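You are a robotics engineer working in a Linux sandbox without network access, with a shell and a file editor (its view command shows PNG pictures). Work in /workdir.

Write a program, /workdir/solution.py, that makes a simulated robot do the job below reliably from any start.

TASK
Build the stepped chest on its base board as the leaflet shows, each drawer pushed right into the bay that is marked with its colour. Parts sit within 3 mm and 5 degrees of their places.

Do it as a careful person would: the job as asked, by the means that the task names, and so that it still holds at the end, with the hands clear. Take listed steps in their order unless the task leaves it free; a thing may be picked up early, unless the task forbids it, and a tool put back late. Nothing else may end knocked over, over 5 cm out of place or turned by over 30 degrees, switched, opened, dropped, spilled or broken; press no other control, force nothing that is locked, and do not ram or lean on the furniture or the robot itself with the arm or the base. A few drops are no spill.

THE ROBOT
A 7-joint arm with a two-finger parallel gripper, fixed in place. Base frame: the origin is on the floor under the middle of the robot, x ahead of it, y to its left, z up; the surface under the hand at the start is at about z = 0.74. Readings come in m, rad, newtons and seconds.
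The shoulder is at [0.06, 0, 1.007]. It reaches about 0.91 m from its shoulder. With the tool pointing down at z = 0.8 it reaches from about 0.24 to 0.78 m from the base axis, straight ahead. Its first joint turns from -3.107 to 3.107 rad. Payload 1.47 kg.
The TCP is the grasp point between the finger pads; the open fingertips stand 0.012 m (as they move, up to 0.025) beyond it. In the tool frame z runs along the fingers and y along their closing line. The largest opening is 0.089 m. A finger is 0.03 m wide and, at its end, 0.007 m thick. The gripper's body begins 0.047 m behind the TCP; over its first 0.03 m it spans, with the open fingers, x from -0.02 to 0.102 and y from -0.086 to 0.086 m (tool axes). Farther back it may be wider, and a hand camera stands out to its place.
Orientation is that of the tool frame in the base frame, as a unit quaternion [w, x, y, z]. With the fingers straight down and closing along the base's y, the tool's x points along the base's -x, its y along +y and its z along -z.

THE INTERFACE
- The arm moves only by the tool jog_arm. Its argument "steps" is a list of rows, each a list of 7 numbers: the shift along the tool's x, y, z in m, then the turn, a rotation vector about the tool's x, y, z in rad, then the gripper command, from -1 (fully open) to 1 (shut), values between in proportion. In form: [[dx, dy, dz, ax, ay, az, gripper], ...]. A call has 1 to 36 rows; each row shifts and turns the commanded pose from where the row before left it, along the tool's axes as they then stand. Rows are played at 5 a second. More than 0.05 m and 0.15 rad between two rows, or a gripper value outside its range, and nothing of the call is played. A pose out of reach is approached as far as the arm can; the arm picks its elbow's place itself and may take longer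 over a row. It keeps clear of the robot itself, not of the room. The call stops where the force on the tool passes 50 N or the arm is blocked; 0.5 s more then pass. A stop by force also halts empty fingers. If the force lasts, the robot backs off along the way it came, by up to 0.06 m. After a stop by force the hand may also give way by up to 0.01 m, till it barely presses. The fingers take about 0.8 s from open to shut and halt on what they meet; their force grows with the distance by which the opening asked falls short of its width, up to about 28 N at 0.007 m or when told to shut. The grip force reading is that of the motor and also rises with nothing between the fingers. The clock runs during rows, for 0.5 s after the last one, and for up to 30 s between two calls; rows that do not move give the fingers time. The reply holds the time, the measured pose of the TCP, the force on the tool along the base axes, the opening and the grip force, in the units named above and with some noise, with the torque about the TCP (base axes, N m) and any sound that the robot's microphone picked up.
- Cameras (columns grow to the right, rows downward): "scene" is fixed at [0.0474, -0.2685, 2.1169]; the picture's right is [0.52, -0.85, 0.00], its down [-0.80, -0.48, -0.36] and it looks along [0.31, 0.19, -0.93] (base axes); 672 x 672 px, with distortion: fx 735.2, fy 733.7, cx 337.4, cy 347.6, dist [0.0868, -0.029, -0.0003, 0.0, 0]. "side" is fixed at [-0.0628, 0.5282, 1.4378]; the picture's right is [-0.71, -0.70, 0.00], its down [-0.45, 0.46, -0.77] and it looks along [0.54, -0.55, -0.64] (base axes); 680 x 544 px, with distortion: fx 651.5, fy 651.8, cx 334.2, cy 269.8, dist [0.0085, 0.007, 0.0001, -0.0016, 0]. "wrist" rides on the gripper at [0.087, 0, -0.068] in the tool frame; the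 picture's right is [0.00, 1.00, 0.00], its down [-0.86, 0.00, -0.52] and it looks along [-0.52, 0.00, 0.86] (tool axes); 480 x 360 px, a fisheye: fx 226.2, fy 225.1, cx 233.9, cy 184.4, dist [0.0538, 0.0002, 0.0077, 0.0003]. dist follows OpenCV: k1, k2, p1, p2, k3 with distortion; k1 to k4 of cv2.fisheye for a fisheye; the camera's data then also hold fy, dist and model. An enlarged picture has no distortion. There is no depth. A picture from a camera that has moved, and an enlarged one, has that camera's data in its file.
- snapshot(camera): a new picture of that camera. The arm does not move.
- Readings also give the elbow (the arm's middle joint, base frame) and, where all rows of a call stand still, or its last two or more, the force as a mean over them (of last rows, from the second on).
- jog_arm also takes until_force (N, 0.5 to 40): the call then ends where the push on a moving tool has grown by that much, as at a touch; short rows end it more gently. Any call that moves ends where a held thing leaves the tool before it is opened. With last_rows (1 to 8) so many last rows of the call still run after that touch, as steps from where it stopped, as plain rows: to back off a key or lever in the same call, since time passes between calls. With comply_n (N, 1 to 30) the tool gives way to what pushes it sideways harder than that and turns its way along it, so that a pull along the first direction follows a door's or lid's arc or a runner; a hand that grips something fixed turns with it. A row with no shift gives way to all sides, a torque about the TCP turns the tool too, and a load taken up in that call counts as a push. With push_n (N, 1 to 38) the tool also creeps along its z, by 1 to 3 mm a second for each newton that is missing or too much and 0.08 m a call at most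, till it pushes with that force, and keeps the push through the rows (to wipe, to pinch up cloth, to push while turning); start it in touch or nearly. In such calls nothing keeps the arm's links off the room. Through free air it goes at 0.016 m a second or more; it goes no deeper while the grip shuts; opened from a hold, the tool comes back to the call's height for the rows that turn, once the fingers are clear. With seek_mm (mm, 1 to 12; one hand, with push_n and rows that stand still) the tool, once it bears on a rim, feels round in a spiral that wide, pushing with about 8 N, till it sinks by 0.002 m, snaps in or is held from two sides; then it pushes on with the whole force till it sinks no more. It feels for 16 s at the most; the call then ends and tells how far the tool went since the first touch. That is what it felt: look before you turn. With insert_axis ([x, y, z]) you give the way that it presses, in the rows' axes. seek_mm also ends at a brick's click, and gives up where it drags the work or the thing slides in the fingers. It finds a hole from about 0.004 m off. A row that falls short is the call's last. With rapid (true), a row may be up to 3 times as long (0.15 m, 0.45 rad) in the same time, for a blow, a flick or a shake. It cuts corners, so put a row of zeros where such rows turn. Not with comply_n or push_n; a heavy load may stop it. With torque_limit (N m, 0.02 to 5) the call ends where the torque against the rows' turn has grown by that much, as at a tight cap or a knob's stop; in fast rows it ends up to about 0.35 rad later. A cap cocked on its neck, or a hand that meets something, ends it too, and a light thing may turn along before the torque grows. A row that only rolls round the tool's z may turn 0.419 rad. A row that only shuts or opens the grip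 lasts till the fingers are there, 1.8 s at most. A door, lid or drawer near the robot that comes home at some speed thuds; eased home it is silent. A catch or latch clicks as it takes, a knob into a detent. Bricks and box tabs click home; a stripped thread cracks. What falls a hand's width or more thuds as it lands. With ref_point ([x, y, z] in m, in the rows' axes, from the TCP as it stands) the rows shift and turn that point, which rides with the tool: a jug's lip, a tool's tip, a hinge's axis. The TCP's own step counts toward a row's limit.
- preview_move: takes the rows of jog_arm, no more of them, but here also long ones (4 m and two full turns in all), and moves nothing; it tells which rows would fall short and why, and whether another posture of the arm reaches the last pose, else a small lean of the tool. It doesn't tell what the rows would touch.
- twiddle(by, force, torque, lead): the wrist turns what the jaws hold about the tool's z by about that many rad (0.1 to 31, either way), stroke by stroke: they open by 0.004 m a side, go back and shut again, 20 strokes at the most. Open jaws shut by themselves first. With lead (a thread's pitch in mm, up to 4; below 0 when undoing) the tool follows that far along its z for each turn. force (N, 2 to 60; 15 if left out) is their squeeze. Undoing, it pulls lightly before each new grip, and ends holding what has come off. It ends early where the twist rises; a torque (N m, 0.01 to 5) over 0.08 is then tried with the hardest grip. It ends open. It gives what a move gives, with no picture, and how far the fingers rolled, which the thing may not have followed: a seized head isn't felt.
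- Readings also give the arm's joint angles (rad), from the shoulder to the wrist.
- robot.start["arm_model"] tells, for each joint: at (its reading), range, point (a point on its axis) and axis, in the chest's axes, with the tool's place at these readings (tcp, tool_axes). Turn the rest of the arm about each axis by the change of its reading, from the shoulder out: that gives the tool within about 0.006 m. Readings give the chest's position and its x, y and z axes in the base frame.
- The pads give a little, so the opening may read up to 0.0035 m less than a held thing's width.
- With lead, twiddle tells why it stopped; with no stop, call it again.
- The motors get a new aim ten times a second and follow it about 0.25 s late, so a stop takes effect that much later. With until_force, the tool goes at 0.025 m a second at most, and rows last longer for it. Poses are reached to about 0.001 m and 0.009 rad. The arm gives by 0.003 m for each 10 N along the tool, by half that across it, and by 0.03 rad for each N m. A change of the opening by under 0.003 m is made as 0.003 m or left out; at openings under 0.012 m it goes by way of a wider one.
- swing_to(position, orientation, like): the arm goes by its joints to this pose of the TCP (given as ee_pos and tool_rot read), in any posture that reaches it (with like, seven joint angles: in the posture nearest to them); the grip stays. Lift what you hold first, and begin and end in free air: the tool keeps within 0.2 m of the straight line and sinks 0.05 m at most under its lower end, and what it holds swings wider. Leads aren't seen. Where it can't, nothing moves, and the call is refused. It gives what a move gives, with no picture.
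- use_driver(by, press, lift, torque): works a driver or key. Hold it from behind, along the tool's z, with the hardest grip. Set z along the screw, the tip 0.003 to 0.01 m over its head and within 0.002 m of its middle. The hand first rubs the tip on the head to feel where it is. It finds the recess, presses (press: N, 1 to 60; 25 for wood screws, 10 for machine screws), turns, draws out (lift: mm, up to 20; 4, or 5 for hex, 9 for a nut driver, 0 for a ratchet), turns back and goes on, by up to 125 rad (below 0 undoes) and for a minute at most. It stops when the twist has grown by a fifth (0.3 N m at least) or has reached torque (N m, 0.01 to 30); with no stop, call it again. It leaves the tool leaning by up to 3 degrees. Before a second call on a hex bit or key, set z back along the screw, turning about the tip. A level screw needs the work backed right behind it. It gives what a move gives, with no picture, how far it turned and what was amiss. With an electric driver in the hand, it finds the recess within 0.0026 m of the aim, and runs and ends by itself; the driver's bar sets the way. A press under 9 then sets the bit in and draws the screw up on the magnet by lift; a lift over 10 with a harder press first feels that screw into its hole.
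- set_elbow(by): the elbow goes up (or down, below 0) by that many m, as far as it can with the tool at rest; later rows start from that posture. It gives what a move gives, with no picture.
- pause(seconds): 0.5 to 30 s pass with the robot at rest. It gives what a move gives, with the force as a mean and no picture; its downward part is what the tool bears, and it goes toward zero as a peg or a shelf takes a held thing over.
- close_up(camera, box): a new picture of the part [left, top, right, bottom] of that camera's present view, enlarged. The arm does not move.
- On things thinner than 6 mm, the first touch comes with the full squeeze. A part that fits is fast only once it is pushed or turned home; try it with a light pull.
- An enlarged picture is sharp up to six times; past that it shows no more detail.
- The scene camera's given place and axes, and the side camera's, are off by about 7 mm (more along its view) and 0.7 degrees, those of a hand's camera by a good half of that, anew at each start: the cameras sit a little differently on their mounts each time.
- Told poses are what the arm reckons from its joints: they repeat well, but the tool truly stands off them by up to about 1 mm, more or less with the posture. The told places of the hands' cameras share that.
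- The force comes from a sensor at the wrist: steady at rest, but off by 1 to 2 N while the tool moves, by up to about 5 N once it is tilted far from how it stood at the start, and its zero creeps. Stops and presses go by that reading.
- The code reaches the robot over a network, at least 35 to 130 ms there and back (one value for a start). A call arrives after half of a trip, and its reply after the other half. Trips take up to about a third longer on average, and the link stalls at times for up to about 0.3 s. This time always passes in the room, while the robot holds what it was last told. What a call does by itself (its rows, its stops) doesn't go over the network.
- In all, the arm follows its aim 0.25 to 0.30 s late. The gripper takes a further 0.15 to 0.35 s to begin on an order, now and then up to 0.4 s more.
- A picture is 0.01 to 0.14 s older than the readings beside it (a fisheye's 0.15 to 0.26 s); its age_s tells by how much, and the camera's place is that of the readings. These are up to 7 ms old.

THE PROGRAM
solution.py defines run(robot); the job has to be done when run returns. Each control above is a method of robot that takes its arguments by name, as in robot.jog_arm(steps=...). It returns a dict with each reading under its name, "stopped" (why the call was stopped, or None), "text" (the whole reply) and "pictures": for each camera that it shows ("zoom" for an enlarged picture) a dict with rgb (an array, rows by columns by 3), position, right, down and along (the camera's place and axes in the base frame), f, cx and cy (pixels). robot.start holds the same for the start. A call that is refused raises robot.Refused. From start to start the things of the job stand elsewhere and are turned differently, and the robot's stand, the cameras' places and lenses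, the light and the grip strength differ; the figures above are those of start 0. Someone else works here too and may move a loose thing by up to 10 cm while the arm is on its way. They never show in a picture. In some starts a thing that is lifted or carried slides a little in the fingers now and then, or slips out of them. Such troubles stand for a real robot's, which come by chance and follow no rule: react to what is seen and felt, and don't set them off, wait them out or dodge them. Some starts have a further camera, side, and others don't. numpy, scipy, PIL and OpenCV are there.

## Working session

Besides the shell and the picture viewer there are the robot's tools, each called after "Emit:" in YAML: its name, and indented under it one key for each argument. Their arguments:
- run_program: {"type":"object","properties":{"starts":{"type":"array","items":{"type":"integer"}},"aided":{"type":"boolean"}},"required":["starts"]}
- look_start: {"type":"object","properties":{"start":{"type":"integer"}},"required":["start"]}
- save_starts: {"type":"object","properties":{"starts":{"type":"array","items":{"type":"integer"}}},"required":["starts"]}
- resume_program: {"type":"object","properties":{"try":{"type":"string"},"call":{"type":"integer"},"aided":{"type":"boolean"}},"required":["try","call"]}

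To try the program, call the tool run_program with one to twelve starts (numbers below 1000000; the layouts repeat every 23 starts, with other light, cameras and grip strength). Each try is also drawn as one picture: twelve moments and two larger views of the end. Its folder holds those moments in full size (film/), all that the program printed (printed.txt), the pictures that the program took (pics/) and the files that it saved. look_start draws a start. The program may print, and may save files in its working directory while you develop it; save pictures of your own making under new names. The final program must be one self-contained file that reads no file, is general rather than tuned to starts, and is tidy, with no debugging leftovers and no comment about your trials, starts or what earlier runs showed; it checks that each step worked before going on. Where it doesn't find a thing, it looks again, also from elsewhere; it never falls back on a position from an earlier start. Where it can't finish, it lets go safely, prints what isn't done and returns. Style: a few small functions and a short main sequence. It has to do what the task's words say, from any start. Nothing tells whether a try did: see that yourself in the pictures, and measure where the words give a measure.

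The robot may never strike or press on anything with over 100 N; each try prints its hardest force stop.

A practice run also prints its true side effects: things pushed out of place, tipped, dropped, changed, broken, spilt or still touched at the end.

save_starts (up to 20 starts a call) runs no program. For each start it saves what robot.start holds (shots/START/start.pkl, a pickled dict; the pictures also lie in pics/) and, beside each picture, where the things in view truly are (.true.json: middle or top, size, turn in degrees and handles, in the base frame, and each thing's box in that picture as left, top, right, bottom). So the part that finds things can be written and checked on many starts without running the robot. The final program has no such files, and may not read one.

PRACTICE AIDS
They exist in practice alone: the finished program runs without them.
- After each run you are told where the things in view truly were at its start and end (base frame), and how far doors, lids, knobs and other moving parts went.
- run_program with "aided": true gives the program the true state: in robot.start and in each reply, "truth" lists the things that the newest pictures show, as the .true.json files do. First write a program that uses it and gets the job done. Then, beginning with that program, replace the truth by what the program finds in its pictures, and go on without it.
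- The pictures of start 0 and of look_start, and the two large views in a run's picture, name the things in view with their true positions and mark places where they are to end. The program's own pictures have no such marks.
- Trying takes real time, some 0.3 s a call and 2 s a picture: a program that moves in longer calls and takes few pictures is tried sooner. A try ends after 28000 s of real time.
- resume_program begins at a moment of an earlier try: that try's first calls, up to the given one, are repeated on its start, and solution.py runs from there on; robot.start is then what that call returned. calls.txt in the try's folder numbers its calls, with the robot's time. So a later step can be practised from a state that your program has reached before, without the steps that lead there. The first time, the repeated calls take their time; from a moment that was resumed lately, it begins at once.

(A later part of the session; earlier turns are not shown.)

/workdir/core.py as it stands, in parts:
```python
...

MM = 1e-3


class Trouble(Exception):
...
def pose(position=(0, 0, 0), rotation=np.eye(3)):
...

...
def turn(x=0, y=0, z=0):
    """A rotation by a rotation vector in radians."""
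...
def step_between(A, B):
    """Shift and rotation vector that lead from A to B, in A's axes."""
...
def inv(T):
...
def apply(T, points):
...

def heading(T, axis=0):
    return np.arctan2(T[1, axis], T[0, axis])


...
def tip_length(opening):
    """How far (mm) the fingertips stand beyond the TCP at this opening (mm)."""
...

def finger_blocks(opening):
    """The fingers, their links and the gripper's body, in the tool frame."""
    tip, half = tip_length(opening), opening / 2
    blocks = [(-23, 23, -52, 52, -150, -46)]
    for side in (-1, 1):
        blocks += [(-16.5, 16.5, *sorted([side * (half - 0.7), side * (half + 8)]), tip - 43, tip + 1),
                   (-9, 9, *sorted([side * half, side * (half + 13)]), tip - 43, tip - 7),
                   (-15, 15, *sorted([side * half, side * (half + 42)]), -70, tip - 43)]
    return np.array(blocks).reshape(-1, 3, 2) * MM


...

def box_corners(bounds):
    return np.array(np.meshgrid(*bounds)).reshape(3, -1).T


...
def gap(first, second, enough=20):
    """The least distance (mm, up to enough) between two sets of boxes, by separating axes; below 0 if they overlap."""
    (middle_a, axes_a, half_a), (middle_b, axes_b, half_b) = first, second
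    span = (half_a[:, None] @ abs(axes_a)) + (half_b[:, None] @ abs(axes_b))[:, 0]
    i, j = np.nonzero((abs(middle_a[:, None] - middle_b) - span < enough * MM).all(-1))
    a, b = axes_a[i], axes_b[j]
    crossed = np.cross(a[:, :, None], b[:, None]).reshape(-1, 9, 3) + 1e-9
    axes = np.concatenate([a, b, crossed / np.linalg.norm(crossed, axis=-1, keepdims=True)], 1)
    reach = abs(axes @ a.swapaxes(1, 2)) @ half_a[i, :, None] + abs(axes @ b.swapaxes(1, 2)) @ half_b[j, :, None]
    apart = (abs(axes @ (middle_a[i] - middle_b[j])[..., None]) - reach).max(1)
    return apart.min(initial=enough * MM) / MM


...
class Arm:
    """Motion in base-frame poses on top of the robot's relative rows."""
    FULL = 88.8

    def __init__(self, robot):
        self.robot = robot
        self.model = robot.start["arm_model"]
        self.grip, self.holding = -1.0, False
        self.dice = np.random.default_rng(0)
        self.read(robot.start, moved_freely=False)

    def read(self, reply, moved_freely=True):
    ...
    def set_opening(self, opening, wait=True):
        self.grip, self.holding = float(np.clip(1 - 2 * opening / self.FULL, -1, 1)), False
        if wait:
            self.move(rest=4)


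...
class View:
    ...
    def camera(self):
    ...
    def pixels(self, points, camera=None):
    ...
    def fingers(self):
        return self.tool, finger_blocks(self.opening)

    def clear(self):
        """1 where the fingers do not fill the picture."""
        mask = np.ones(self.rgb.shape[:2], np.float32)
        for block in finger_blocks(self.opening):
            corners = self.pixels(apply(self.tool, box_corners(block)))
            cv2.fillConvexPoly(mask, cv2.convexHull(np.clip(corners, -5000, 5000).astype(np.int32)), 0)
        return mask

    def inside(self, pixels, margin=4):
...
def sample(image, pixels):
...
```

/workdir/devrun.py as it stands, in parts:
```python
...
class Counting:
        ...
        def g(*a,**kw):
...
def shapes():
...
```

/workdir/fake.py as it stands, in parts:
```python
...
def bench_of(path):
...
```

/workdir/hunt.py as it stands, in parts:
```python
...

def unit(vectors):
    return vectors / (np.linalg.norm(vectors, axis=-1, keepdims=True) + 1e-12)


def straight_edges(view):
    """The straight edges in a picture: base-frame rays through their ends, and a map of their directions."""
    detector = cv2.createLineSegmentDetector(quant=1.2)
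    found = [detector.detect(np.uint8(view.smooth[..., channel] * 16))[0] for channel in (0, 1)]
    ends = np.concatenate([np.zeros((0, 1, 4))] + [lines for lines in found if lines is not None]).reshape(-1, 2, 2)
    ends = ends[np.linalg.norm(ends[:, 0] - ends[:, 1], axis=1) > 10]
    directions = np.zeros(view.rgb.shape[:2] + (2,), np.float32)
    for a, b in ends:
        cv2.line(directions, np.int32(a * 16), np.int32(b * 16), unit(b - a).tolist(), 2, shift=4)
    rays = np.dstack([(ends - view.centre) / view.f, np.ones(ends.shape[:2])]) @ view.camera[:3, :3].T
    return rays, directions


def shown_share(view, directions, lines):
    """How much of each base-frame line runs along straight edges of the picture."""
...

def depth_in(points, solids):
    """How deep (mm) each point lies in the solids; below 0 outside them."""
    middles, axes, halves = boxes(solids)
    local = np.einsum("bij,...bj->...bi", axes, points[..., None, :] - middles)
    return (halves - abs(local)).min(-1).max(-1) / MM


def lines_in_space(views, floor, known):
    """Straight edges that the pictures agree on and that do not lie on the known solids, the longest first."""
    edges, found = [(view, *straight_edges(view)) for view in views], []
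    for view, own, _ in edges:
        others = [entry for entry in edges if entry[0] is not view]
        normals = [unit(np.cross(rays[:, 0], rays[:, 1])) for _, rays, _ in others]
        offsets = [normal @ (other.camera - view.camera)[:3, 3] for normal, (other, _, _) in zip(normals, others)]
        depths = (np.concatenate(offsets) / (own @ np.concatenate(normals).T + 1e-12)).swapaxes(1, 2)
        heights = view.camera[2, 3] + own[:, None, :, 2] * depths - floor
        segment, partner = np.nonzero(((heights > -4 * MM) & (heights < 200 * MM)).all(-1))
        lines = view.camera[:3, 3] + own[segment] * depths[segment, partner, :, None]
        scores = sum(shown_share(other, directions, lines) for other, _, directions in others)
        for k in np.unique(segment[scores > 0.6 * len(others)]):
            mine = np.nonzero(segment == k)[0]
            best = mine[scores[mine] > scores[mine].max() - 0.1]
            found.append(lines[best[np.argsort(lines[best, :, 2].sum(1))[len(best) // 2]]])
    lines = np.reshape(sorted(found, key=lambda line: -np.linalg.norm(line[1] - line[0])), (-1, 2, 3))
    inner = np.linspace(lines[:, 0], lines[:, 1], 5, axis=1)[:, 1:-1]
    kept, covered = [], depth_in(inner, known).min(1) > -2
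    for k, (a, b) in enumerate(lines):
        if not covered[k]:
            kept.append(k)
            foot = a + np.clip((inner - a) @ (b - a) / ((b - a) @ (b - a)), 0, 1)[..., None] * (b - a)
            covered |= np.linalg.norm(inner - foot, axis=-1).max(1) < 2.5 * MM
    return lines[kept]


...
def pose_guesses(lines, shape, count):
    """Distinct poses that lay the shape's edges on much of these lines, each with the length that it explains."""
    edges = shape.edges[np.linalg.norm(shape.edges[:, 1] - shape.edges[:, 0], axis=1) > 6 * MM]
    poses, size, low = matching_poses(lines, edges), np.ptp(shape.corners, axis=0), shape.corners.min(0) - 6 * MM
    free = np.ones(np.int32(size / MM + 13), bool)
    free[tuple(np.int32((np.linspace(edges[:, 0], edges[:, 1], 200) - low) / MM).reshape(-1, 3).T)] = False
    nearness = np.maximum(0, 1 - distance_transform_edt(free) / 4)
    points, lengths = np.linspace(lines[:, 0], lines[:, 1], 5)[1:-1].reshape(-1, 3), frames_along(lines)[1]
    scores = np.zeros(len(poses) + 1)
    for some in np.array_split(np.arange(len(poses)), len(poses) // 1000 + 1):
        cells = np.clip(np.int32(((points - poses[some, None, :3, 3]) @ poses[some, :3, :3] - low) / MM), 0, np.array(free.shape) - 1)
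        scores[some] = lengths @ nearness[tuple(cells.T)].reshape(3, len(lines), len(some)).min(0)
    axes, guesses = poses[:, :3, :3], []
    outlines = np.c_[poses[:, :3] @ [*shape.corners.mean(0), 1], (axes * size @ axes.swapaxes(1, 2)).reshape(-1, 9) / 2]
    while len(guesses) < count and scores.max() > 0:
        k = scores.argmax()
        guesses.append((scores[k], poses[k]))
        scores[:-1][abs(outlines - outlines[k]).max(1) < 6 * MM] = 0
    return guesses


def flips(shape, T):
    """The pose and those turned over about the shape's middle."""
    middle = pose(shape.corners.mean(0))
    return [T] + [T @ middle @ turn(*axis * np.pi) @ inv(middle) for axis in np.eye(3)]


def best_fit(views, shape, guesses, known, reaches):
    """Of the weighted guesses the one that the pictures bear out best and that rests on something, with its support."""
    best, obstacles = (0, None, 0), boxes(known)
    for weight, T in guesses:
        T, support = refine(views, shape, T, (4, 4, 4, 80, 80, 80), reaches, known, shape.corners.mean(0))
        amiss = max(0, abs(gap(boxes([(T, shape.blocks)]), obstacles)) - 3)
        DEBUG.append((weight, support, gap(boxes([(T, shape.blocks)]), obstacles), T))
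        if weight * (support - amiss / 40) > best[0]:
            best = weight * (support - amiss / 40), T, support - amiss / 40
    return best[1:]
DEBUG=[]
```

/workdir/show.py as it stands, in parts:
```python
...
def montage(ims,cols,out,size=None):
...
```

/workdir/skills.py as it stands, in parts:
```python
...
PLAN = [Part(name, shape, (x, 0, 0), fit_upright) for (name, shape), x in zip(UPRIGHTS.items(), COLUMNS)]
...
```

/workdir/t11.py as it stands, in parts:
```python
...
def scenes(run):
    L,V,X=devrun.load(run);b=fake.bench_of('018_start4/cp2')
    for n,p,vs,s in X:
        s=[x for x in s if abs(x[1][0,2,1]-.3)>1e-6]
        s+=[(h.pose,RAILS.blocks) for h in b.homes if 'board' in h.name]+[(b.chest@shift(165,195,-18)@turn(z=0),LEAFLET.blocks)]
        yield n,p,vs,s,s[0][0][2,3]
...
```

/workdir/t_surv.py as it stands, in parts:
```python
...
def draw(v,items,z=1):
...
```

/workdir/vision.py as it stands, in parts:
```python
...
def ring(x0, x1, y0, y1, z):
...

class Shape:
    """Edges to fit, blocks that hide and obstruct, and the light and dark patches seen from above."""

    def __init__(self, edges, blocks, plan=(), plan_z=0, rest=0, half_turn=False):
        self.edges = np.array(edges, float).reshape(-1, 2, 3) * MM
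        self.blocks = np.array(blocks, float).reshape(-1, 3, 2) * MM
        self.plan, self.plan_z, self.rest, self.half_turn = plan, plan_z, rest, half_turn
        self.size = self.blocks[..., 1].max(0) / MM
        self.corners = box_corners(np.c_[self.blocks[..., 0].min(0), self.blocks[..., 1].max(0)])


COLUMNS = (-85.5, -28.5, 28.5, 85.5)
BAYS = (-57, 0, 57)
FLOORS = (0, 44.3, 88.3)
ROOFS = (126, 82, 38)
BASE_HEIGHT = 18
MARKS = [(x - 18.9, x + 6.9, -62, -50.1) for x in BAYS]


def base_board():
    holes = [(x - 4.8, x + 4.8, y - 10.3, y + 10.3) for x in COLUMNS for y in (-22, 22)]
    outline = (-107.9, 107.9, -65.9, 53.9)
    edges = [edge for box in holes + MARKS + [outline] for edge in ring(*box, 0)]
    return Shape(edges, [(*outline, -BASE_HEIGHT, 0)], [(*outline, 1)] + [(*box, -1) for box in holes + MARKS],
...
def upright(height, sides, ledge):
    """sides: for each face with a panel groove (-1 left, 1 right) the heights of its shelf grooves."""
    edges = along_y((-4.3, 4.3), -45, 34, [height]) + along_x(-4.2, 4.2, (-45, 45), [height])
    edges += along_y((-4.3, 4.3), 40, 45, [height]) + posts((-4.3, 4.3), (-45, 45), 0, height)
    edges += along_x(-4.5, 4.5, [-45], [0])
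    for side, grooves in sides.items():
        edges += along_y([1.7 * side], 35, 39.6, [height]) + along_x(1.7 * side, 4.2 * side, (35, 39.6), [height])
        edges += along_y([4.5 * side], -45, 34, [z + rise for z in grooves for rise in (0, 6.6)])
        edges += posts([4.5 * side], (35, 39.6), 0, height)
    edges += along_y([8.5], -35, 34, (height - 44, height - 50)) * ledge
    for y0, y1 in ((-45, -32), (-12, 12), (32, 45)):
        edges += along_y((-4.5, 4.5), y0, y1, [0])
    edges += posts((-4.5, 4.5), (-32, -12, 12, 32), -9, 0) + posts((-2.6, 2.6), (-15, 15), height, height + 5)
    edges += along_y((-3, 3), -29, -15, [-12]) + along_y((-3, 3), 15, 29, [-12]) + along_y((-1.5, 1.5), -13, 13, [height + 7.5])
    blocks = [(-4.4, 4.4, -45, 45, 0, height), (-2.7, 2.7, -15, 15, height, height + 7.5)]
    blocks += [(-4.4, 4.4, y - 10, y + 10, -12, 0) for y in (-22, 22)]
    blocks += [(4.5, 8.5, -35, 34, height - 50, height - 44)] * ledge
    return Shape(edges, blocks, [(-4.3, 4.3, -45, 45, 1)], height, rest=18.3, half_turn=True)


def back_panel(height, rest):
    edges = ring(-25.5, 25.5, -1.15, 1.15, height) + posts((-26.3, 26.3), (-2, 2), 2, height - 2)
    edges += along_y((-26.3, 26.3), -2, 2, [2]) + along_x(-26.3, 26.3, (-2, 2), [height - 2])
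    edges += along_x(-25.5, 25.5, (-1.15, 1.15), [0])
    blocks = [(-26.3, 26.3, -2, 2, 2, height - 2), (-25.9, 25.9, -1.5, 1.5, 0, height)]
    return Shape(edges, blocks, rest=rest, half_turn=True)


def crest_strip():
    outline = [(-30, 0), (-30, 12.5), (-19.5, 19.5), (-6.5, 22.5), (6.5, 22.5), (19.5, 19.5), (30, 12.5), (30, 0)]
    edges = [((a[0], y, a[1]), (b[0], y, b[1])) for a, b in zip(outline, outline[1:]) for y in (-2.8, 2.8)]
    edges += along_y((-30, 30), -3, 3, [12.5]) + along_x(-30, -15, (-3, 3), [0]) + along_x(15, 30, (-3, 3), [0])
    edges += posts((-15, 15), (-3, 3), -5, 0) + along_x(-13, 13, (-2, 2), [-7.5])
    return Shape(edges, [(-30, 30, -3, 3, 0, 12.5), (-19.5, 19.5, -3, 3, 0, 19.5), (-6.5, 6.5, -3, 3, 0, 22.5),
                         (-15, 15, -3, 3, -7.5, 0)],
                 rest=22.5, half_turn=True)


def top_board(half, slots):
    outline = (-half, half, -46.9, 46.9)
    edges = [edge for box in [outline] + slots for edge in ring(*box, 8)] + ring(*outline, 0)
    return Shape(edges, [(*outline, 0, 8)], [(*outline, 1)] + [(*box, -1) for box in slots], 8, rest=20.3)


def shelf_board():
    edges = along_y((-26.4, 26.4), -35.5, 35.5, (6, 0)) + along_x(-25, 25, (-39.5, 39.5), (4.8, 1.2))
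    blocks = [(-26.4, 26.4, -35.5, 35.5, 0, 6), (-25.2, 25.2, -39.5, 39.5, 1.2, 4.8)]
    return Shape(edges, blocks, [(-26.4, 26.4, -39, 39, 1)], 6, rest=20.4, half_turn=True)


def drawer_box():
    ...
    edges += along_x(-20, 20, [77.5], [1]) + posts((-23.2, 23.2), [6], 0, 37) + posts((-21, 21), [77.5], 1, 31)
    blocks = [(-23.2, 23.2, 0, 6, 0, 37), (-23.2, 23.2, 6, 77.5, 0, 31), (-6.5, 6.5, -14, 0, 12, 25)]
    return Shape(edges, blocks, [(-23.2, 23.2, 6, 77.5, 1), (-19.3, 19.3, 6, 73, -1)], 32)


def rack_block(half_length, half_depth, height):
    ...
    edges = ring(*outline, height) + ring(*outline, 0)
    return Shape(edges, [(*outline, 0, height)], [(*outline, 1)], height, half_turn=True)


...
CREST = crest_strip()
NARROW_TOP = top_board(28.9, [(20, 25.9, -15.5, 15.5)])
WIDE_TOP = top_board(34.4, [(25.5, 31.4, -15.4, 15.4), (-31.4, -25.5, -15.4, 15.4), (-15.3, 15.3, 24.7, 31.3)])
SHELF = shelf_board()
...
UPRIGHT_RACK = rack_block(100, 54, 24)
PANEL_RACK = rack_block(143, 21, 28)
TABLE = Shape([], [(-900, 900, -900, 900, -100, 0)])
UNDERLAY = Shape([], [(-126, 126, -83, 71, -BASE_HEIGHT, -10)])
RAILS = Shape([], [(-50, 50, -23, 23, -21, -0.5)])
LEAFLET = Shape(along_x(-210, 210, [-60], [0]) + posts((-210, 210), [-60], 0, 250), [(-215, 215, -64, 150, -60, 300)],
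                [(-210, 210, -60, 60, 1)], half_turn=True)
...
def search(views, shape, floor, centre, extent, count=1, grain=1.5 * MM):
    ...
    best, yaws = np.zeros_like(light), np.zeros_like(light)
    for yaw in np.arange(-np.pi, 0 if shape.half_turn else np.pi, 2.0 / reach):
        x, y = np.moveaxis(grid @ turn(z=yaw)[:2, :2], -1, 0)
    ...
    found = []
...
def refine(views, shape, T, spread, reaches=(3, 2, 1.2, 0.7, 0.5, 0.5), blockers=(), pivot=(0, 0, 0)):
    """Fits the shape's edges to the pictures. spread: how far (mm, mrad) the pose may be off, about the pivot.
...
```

```bash
cd /workdir; sed -i 's/^ims=\[\]/ims=[];LEAFLET.blocks=np.array([[[-.21,.21],[-.06,-.058],[0,.3]]])/' t15.py; python3 t15.py
cat > t16.py <<'E'
from t11 import *
for i,(n,p,vs,s,floor) in enumerate(scenes('022_start4')):
    if i in (0,2,6):
        lines=lines_in_space(vs,floor,s);L=apply(inv(s[1][0]),lines)*1e3
        for l in L[:40]:
            if abs(l[:,0]).max()<140 and abs(l[:,1]).max()<95 and l[:,2].max()<0: print(l.round(0).ravel())
E
python3 t16.py | head -24
```

```text
0 [0.62, 0.46] [223.6 202.1 -18. ] [222.4 197.  -16.1] 0.453/0.77 0.464/0.78 0.471/0.78 0.476/0.78 0.481/0.79 0.5
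3 [0.57, 0.52] [274.5 187.3 -18. ] [273.8 187.2 -17.9] 0.256/0.43 0.265/0.44 0.272/0.46 0.284/0.44 0.474/0.59 0.4
5 [0.61, 0.43] [132.6 198.7 -18. ] [131.6 193.9 -16.2] 0.476/1.00 0.482/1.00 0.486/1.00 0.490/0.99 0.493/0.99 0.4
6 [0.6, 0.44] [165.7 162.2 -18. ] [164.1 163.5 -18.5] 0.476/0.70 0.481/0.70 0.482/0.69 0.483/0.70 0.484/0.70 0.5
8 [0.48, 0.33] [240.  234.3 -18. ] [239.  230.2 -16.5] 0.429/0.82 0.442/0.83 0.452/0.86 0.458/0.87 0.465/0.87 0.4
11 [0.62, 0.47] [194.  210.3 -18. ] [196.3 208.1 -17.3] 0.421/0.60 0.430/0.60 0.437/0.61 0.448/0.61 0.452/0.61 0.5
[-124.  -83.   -7.   67.  -83.   -7.]
[124.  70.  -6. -41.  70.  -6.]
[-58. -68.  -8.  71. -67.  -3.]
[126. -45.  -7. 126.  70.  -7.]
[129.  67. -14. 129. -35. -15.]
[111. -27.  -7. 110.  54.  -3.]
[134. -74.  -2. 120. -28.  -3.]
[-23. -69.  -5. -62. -68. -13.]
[ 123.   71.   -5. -125.   70.   -8.]
[-126.  -83.   -8.   61.  -83.   -7.]
[-120.  -82.   -3.   59.  -83.   -6.]
[107.  56.  -7. -36.  56.  -8.]
[125. -36.  -7. 125.  70.  -6.]
[129.  67. -13. 129. -27. -13.]
[110.  53.  -6. 110. -27.  -6.]
[112.  37.  -3. 111. -25. -11.]
[112.  49.  -3. 112.  -1.  -3.]
[ 124.   71.   -9. -125.   71.   -7.]
[ 124.   71.   -5. -121.   71.   -6.]
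[-13.  57.  -1. 111.  57. -11.]
[125. -39.  -6. 125.  70.  -6.]
[-58.  57.  -3.  21.  57.  -4.]
[ 58.  56.  -3. 108.  57.  -4.]
[-125.   70.   -7. -125.   26.   -7.]
```

```bash
cd /workdir; python3 - <<'E'
s=open('vision.py').read()
a=s.index('LEAFLET = ');b=s.index('\n\n\n',a)
s=s[:a]+'LEAFLET = Shape([], [(-216, 216, -8, 150, -60, 300)], [(-210, 210, 0, 120, 1)], half_turn=True)'+s[b:]
s=s.replace("UNDERLAY = Shape([], [(-126, 126, -83, 71, -BASE_HEIGHT, -10)])","UNDERLAY = Shape([], [(-125, 125, -83, 71, -BASE_HEIGHT, -7)])")
open('vision.py','w').write(s)
E
cat > t17.py <<'E'
from t11 import *
S=list(scenes('022_start4'));b=fake.bench_of('018_start4/cp2');ims=[]
for i,rack,h,ext in ((9,UPRIGHT_RACK,24,(110,60)),(8,PANEL_RACK,28,(150,30))):
    vs=S[i][2];T,sup=refine(vs,rack,b.fixtures[rack],(3,3,3,3,3,20),(3,2,1.2,1))
    print(sup,step_between(b.fixtures[rack],T)*1e3,[(x.name[:8],(inv(T)@x.pose)[:3,3]*1e3) for x in b.homes if np.linalg.norm((inv(T)@x.pose)[:2,3])<.11 and 'board' not in x.name])
    xs,ys=np.arange(-ext[0],ext[0],.2),np.arange(ext[1],-ext[1],-.2)
    P=apply(T,np.dstack(np.meshgrid(xs,ys,h))*MM)
    im=np.mean([sample(v.smooth,v.pixels(P))**2 for v in vs if v.inside(v.pixels(P)).mean()>.8],0);g=im[...,0]
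    def cross(p,c):
        t=(np.percentile(p,75)+p.min())/2;return c[np.nonzero(np.diff((p<t).astype(int)))[0]]
    print('x',cross(g[len(ys)//2-3:len(ys)//2+3].mean(0),xs))
    for x in ((-75,-25,25,75) if i==9 else (-105,-35,35,105)): k=np.argmin(abs(xs-x));print('y',cross(g[:,k-3:k+3].mean(1),ys))
    ims.append(np.pad(im,((0,0),(0,1500-im.shape[1]),(0,0))).astype(np.uint8))
cv2.imwrite('m0.png',cv2.resize(np.vstack(ims),None,fx=.6,fy=.6)[...,::-1])
E
python3 t17.py; grep -h "posture" runs/018_start*/trace.txt | cut -c1-330 | head -3
```

```text
0.9183154879040356 [ 0.9 -0.1 -0.1  0.1  0.9  1.7] [('tall end', array([-26. ,  -0.4,  18.8])), ('tall inn', array([74.3, -0.6, 18.8])), ('medium u', array([-75.3,  -0.3,  18.8])), ('short up', array([24. , -0.3, 18.8]))]
x [-100.2  -79.6  -70.2  -29.8  -20.4   20.2   29.6   70.2   79.8   99.4]
y [55.  43.4 37.8]
y [ 55.2  40.8  38.6 -56.8]
y [55.2 43.8 37.2]
y [55.4 44.2 37.8 18.6 17.8]
0.5492437650121047 [ 0.6 -0.9  0.4  0.  -0.8 -8.3] [('tall bac', array([-35.7,   0.6,   3.6])), ('medium b', array([-105.2,   -0.1,    5.4])), ('short ba', array([34.1,  1.4, 15.2])), ('crest st', array([104.3,   2. ,  21.9]))]
x [-144.8 -132.2  -78.4  -62.4   -8.6    7.6   61.4   74.    99.8  146.8]
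y [ 21.4   1.8  -3.  -22.6]
y [ 22.    2.4  -2.4 -22.2]
y [ 22.8   3.   -1.8 -21.6]
y [  1.4 -21.2]grep: runs/018_start*/trace.txt: No such file or directory
```

View /workdir/m0.png

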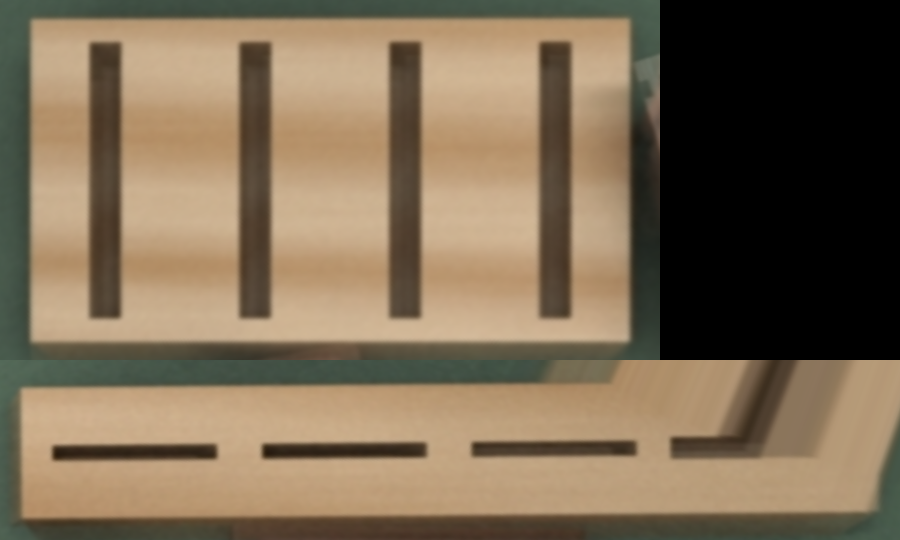

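```bash
cd /workdir; mkdir -p old2; cp core.py vision.py skills.py hunt.py old2/; python3 - <<'E'
s=open('core.py').read()
a=s.index('def finger_blocks');b=s.index('def box_corners')
s=s[:a]+'''def finger_blocks(opening, play=0):
    """The fingers, their links and the gripper's body in the tool frame, from this opening to play mm wider."""
    tip, inner, outer = tip_length(opening), opening / 2 + 0.6, min(opening + play, FULL_OPENING) / 2
    blocks = [(-23, 23, -52, 52, -150, -46)]
    for side in (-1, 1):
        blocks += [(-15, 15, *sorted([side * inner, side * (outer + 8)]), tip - 43, tip),
                   (-9, 9, *sorted([side * inner, side * (outer + 13)]), tip - 43, tip - 7),
                   (-15, 15, *sorted([side * inner, side * (outer + 42)]), -70, tip - 43)]
    return np.array(blocks).reshape(-1, 3, 2) * MM


def hand_blocks(opening, play=0):
    """The whole hand: the fingers, the camera, the box on its other side and the wrist."""
    rest = [(20, 104, -26, 26, -110, -45), (-58, -20, -36, 36, -124, -83), (-50, 50, -50, 50, -330, -122)]
    return np.concatenate([finger_blocks(opening, play), np.reshape(rest, (-1, 3, 2)) * MM])


'''+s[b:]
s=s.replace('MM = 1e-3\n','MM = 1e-3\nFULL_OPENING = 88.8\n').replace('    FULL = 88.8\n','').replace('self.FULL','FULL_OPENING')
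s=s.replace('''        return self.tool, finger_blocks(self.opening)
''','''        return self.tool, finger_blocks(self.opening) + np.array([-1.4, 1.4]) * MM
''').replace('for block in finger_blocks(self.opening):','for block in self.fingers()[1]:')
s=s.replace('''def heading(''','''def unit(vectors):
    return vectors / (np.linalg.norm(vectors, axis=-1, keepdims=True) + 1e-12)


def heading(''')
s=s.replace('''    axes = np.concatenate([a, b, crossed / np.linalg.norm(crossed, axis=-1, keepdims=True)], 1)''','''    axes = np.concatenate([a, b, unit(crossed)], 1)''')
s=s.replace('''.reshape(-1, 9, 3) + 1e-9
''','''.reshape(-1, 9, 3) + 1e-7
''')
open('core.py','w').write(s)

s=open('vision.py').read()
a=s.index('class Shape');b=s.index('COLUMNS =')
s=s[:a]+'''class Shape:
    """edges: what is fitted to pictures; blocks: what hides and obstructs; plan: the light and dark patches seen
    from above, at plan_z; rest: its height over the mat where it is kept; twins: the axes about which half a turn
    changes nothing; handles: each block and axis across which the fingers can hold it."""

    def __init__(self, edges, blocks, plan=(), plan_z=0, rest=0, twins=(), handles=()):
        self.edges = np.array(edges, float).reshape(-1, 2, 3) * MM
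        self.blocks = np.array(blocks, float).reshape(-1, 3, 2) * MM
        self.plan, self.plan_z, self.rest, self.twins, self.handles = plan, plan_z, rest, twins, handles
        self.size = self.blocks[..., 1].max(0) / MM
        self.corners = box_corners(np.c_[self.blocks[..., 0].min(0), self.blocks[..., 1].max(0)])
        self.middle = self.corners.mean(0)

    def turned(self, T, axes):
        """The pose T, and T after half a turn about each of these axes through the middle."""
        return [T] + [T @ pose(self.middle) @ turn(*np.eye(3)[axis] * np.pi) @ pose(-self.middle) for axis in axes]

    def alike(self, T):
        return self.turned(T, self.twins)


X, Y, Z = range(3)
'''+s[b:]
s=s.replace("return Shape(edges, blocks, [(-4.3, 4.3, -45, 45, 1)], height, rest=18.3, half_turn=True)","return Shape(edges, blocks, rest=18.3, handles=((0, X), (0, Z), (1, Y), (2, Y), (3, Y)))")
s=s.replace("return Shape(edges, blocks, rest=rest, half_turn=True)","return Shape(edges, blocks, rest=rest, twins=(X, Y, Z), handles=((0, X), (0, Y), (1, Z)))")
a=s.index('    return Shape(edges, [(-30, 30, -3, 3, 0, 12.5)');b=s.index('def top_board')
s=s[:a]+'''    blocks = [(-30, 30, -3, 3, 0, 12.5), (-19.5, 19.5, -3, 3, 0, 19.5), (-6.5, 6.5, -3, 3, -7.5, 22.5), (-15, 15, -3, 3, -7.5, 0)]
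    return Shape(edges, blocks, rest=22.5, twins=(Z,), handles=((0, X), (1, Y), (2, Z), (3, X)))


'''+s[b:]
s=s.replace("def top_board(half, slots):","def top_board(half, slots, twin):")
s=s.replace("+ [(*box, -1) for box in slots], 8, rest=20.3)","+ [(*box, -1) for box in slots], 8, 20.3,\n                 twins=(twin,), handles=((0, X), (0, Z)))")
s=s.replace("for edge in ring(*box, 8)] + ring(*outline, 0)","for z in (8, 0) for edge in ring(*box, z)]")
s=s.replace("(20, 25.9, -15.5, 15.5)])","(20, 25.9, -15.5, 15.5)], X)").replace("(-15.3, 15.3, 24.7, 31.3)])","(-15.3, 15.3, 24.7, 31.3)], Y)")
s=s.replace("6, rest=20.4, half_turn=True)","6, 20.4, (X, Y, Z), ((0, X), (1, Y), (0, Z)))")
s=s.replace("(-23.2, 23.2, 6, 77.5, 0, 31), (-6.5","(-23.2, 23.2, 0, 77.5, 0, 31.8), (-6.5")
s=s.replace("(-19.3, 19.3, 6, 73, -1)], 32)","(-19.3, 19.3, 6, 73, -1)], 32,\n                 handles=((1, X), (1, Y), (1, Z)))")
s=s.replace("height, half_turn=True)","height, twins=(Z,))").replace("120, 1)], half_turn=True)","120, 1)], twins=(Z,))")
s=s.replace("0 if shape.half_turn else np.pi","0 if Z in shape.twins else np.pi").replace("rack_block(143, 21, 28)","rack_block(143, 22, 28)")
open('vision.py','w').write(s)

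s=open('hunt.py').read()
a=s.index('def unit');b=s.index('def straight_edges');s=s[:a]+s[b:]
a=s.index('def flips');b=s.index('def best_fit');s=s[:a]+s[b:]
s=s.replace("shape.corners.mean(0)","shape.middle")
open('hunt.py','w').write(s)
E
sed -i 's/(b.chest@shift(165,195,-18)@turn(z=0),LEAFLET.blocks)/(LF,LEAFLET.blocks)/; s/^    for n,p,vs,s in X:/    LF=search(X[4][2]+X[5][2],LEAFLET,b.floor,apply(b.chest,[.17,.25,0]),np.array([.16,.4]),grain=4*MM)[0][1]@turn(-.45)\n    for n,p,vs,s in X:/; s/^        s+=\[(h.pose,RAILS/        s[2]=(b.chest,UNDERLAY.blocks)\n&/' t11.py; python3 t14.py 022_start4
```

```text
0 left bay drawer 0.89 t 1.4 0.4 2.0
    0.40/0.89/-2* 0.27/0.70/-4 0.27/0.48/9 0.25/0.43/17 0.20/0.72/-7 0.18/0.79/-8 0.17/0.70/-6 0.17/0.78/-13 0.16/0.41/-10 0.16/0.35/-4 0.15/0.73/-16 0.15/0.34/2 0.15/0.55/-12 0.15/0.59/-4
1 middle bay drawer 0.93 t 3.1 0.6 2.2
    0.40/0.96/-4* 0.33/0.48/18 0.28/0.52/20 0.25/0.77/-7 0.21/0.83/-4* 0.19/0.63/-9 0.16/0.76/-4 0.16/0.40/20 0.16/0.41/17 0.16/0.47/20 0.16/0.52/20 0.15/0.52/-16 0.14/0.50/-19 0.14/0.37/-21
2 right bay drawer 0.91 t 3.1 0.4 1.9
    0.35/0.91/-0* 0.28/0.69/-5 0.25/0.40/20 0.22/0.66/-0 0.16/0.37/20 0.15/0.71/-16 0.14/0.52/-13 0.14/0.44/-8 0.12/0.32/-32 0.12/0.64/-38 0.12/0.45/-38 0.12/0.36/-12 0.12/0.53/-10 0.12/0.31/-16
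3 medium upright 0.96 t 2.1 0.3 2.9
    0.36/0.96/-0* 0.32/0.65/-0 0.27/0.64/5 0.26/0.59/6 0.23/0.74/7 0.22/0.44/-0 0.22/0.53/-1 0.21/0.71/-2 0.20/0.44/14 0.20/0.47/-8 0.20/0.57/10 0.19/0.58/-25 0.19/0.57/3 0.19/0.43/13
4 short upright 0.95 t 3.5 0.4 2.1
    0.30/0.95/-2* 0.22/0.85/-2* 0.16/0.51/-1 0.14/0.71/-0 0.14/0.95/-2* 0.13/0.69/-11 0.12/0.85/-2* 0.12/0.94/-2* 0.12/0.76/-76 0.11/0.26/-1 0.11/0.85/-2* 0.11/0.40/8 0.11/0.69/-78 0.11/0.85/-2*
5 tall back panel 0.95 t 3.0 0.2 1.9
    0.54/0.95/-0* 0.34/0.94/1* 0.31/0.52/-13 0.27/0.95/-0* 0.27/0.94/0* 0.27/0.85/-14 0.26/0.93/0* 0.26/0.72/-24 0.24/0.94/-1* 0.22/0.70/-32 0.21/0.40/-8 0.21/0.64/-29 0.21/0.30/-3 0.21/0.38/-19
6 medium back panel 0.89 t 4.8 0.1 1.7
    0.27/0.89/-1* 0.19/0.36/-4 0.18/0.36/0 0.14/1.00/-15 0.14/0.41/-0 0.14/0.34/0 0.14/0.42/-4 0.13/0.66/-14 0.13/0.33/-3 0.13/0.27/-3 0.12/0.48/-19 0.12/0.35/0 0.12/0.57/-2 0.12/0.52/-20
7 short back panel 0.68 t 3.4 0.1 1.5
    0.16/0.57/-1 0.14/0.61/1 0.12/0.51/-7 0.11/0.66/-0 0.11/0.61/-1 0.11/0.74/-19 0.11/0.50/-15 0.11/0.68/-1* 0.10/0.73/-5 0.10/0.50/-17 0.09/0.50/-1 0.09/0.54/2 0.09/0.49/5 0.09/0.59/-8
8 crest strip 0.81 t 1.1 0.1 1.0
    0.13/0.81/-1* 0.07/0.86/-1* 0.05/0.73/-1* 0.05/0.71/-2 0.05/0.31/-1 0.04/0.43/20 0.04/0.33/20 0.04/0.85/-18 0.04/0.62/-17 0.03/0.27/-4 0.03/0.49/-1 0.03/0.30/-9 0.03/0.42/2 0.03/0.00/-20
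9 shelf board 0.91 t 1.1 0.1 1.4
    0.30/0.91/-0* 0.16/0.92/-1* 0.16/0.59/-5 0.15/0.32/-7 0.15/0.82/-21 0.14/0.49/-29 0.14/0.79/-19 0.13/0.26/2 0.13/0.37/-23 0.13/0.70/-6* 0.13/0.50/-9 0.12/0.35/-7 0.12/0.55/-16 0.12/0.31/-10
```

```bash
cd /workdir; python3 - <<'E'
s=open('hunt.py').read()
a=s.index('def straight_edges');b=s.index('def depth_in')
s=s[:a]+'''def direction_map(view, segments, thickness):
    """A picture that holds each segment's direction along it."""
    directions = np.zeros(view.rgb.shape[:2] + (2,), np.float32)
    for a, b in np.clip(segments, -3000, 3000):
        cv2.line(directions, np.int32(a * 16), np.int32(b * 16), unit(b - a).tolist(), thickness, shift=4)
    return directions


def share_along(view, directions, segments):
    """How much of each segment runs along those of the map."""
    spots = np.rint(np.linspace(segments[:, 0], segments[:, 1], 7, axis=1)[:, 1:-1]).astype(int)
    shown = view.inside(spots)
    along = directions[spots[..., 1] * shown, spots[..., 0] * shown] * unit(segments[:, 1:] - segments[:, :1])
    return (abs(along.sum(-1)) > 0.995).mean(1)


def straight_edges(view, expected):
    """Base-frame rays through the ends of the picture's straight edges, other than the expected ones; a map of all."""
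    detector = cv2.createLineSegmentDetector(quant=1.2)
    found = [detector.detect(np.uint8(view.smooth[..., channel] * 16))[0] for channel in (0, 1)]
    ends = np.concatenate([np.zeros((0, 1, 4))] + [lines for lines in found if lines is not None]).reshape(-1, 2, 2)
    ends = ends[np.linalg.norm(ends[:, 0] - ends[:, 1], axis=1) > 10]
    new = ends[share_along(view, direction_map(view, view.pixels(expected), 3), ends) < 0.7]
    rays = np.dstack([(new - view.centre) / view.f, np.ones(new.shape[:2])]) @ view.camera[:3, :3].T
    return rays, direction_map(view, ends, 2)


'''+s[b:]
s=s.replace("def lines_in_space(views, floor, known):","def lines_in_space(views, floor, known, expected):").replace("straight_edges(view)) for","straight_edges(view, expected)) for")
s=s.replace("shown_share(other, directions, lines)","share_along(other, directions, other.pixels(lines))")
open('hunt.py','w').write(s)
s=open('vision.py').read()
s=s.replace("UNDERLAY = Shape([], ","UNDERLAY = Shape(ring(-125, 125, -83, 71, -7), ")
open('vision.py','w').write(s)
E
cat > t14.py <<'E'
from t11 import *
SH={p.name:p.shape for p in PLAN}
def edges_of(s):
    o=[]
    for T,bl in s:
        for sh in devrun.shapes():
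            if len(sh.edges) and len(sh.blocks)==len(bl) and abs(sh.blocks[0]-bl[0]).max()<.0015: o.append(apply(T,sh.edges));break
    return np.concatenate(o)
ims=[];found=[]
for i,(n,p,vs,s,floor) in enumerate(scenes(sys.argv[1])):
    t=time.time();sh=SH[n];s=s+found
    lines=lines_in_space(vs,floor,s,edges_of(s));t1=time.time()
    G=pose_guesses(lines,sh,16);t2=time.time();DEBUG.clear()
    T,sup=best_fit(vs,sh,[(w**.3,T) for w,T in G],s,(4,2.5,1.5,1.2))
    print(i,n,len(lines),f'{sup:.2f} t {t1-t:.1f} {t2-t1:.1f} {time.time()-t2:.1f}',' '.join(f"{w**(1/.3):.2f}/{u:.2f}/{g:.0f}"+('*' if T is not None and np.linalg.norm(apply(P,sh.middle)-apply(T,sh.middle))<.004 else '') for w,u,g,P in DEBUG[:5]))
    im=draw(vs[0],[(sh,T)] if T is not None else [])
    for a,b in vs[0].pixels(lines): cv2.line(im,np.int32(a*16),np.int32(b*16),(255,0,255),1,cv2.LINE_AA,4)
    if T is not None: found.append((T,sh.blocks))
    ims.append(cv2.resize(im,(360,360),interpolation=cv2.INTER_AREA))
montage(ims,4,'m0.png')
E
python3 t14.py 022_start4
```

```text
0 left bay drawer 122 0.89 t 0.7 0.2 1.1 0.46/0.89/-2* 0.33/0.73/-2 0.27/0.70/-4 0.27/0.48/9 0.27/0.43/18
1 middle bay drawer 111 0.93 t 1.1 0.3 1.6 0.40/0.96/-4* 0.33/0.48/18 0.28/0.52/20 0.25/0.77/-7 0.21/0.83/-4*
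2 right bay drawer 149 0.91 t 1.6 0.2 1.3 0.35/0.91/-0* 0.28/0.69/-5 0.25/0.40/20 0.22/0.66/-0 0.16/0.37/20
3 medium upright 122 0.96 t 1.1 0.2 1.8 0.36/0.96/-0* 0.32/0.65/-0 0.27/0.64/5 0.26/0.60/6 0.22/0.44/-0
4 short upright 122 0.95 t 2.2 0.2 1.5 0.30/0.95/-2* 0.22/0.85/-2* 0.16/0.51/-1 0.14/0.71/-0 0.14/0.95/-2*
5 tall back panel 117 0.95 t 1.7 0.1 1.2 0.44/0.95/1* 0.32/0.94/1* 0.25/0.94/-1* 0.22/0.95/-0* 0.22/0.30/-3
6 medium back panel 129 0.89 t 3.2 0.1 1.1 0.27/0.89/-1* 0.17/0.41/0 0.17/0.38/-0 0.17/0.58/-9 0.16/0.56/-9
7 short back panel 75 0.87 t 0.9 0.0 1.0 0.07/0.45/20 0.07/0.86/-30 0.07/0.89/-27 0.07/0.87/-0* 0.07/0.52/8
8 crest strip 127 0.81 t 0.5 0.0 0.6 0.13/0.81/-1* 0.07/0.86/-1* 0.05/0.73/-1* 0.05/0.71/-2 0.05/0.31/-1
9 shelf board 86 0.92 t 0.5 0.0 0.9 0.29/0.92/-1* 0.15/0.32/-7 0.15/0.82/-21 0.14/0.49/-29 0.14/0.87/-1*
```

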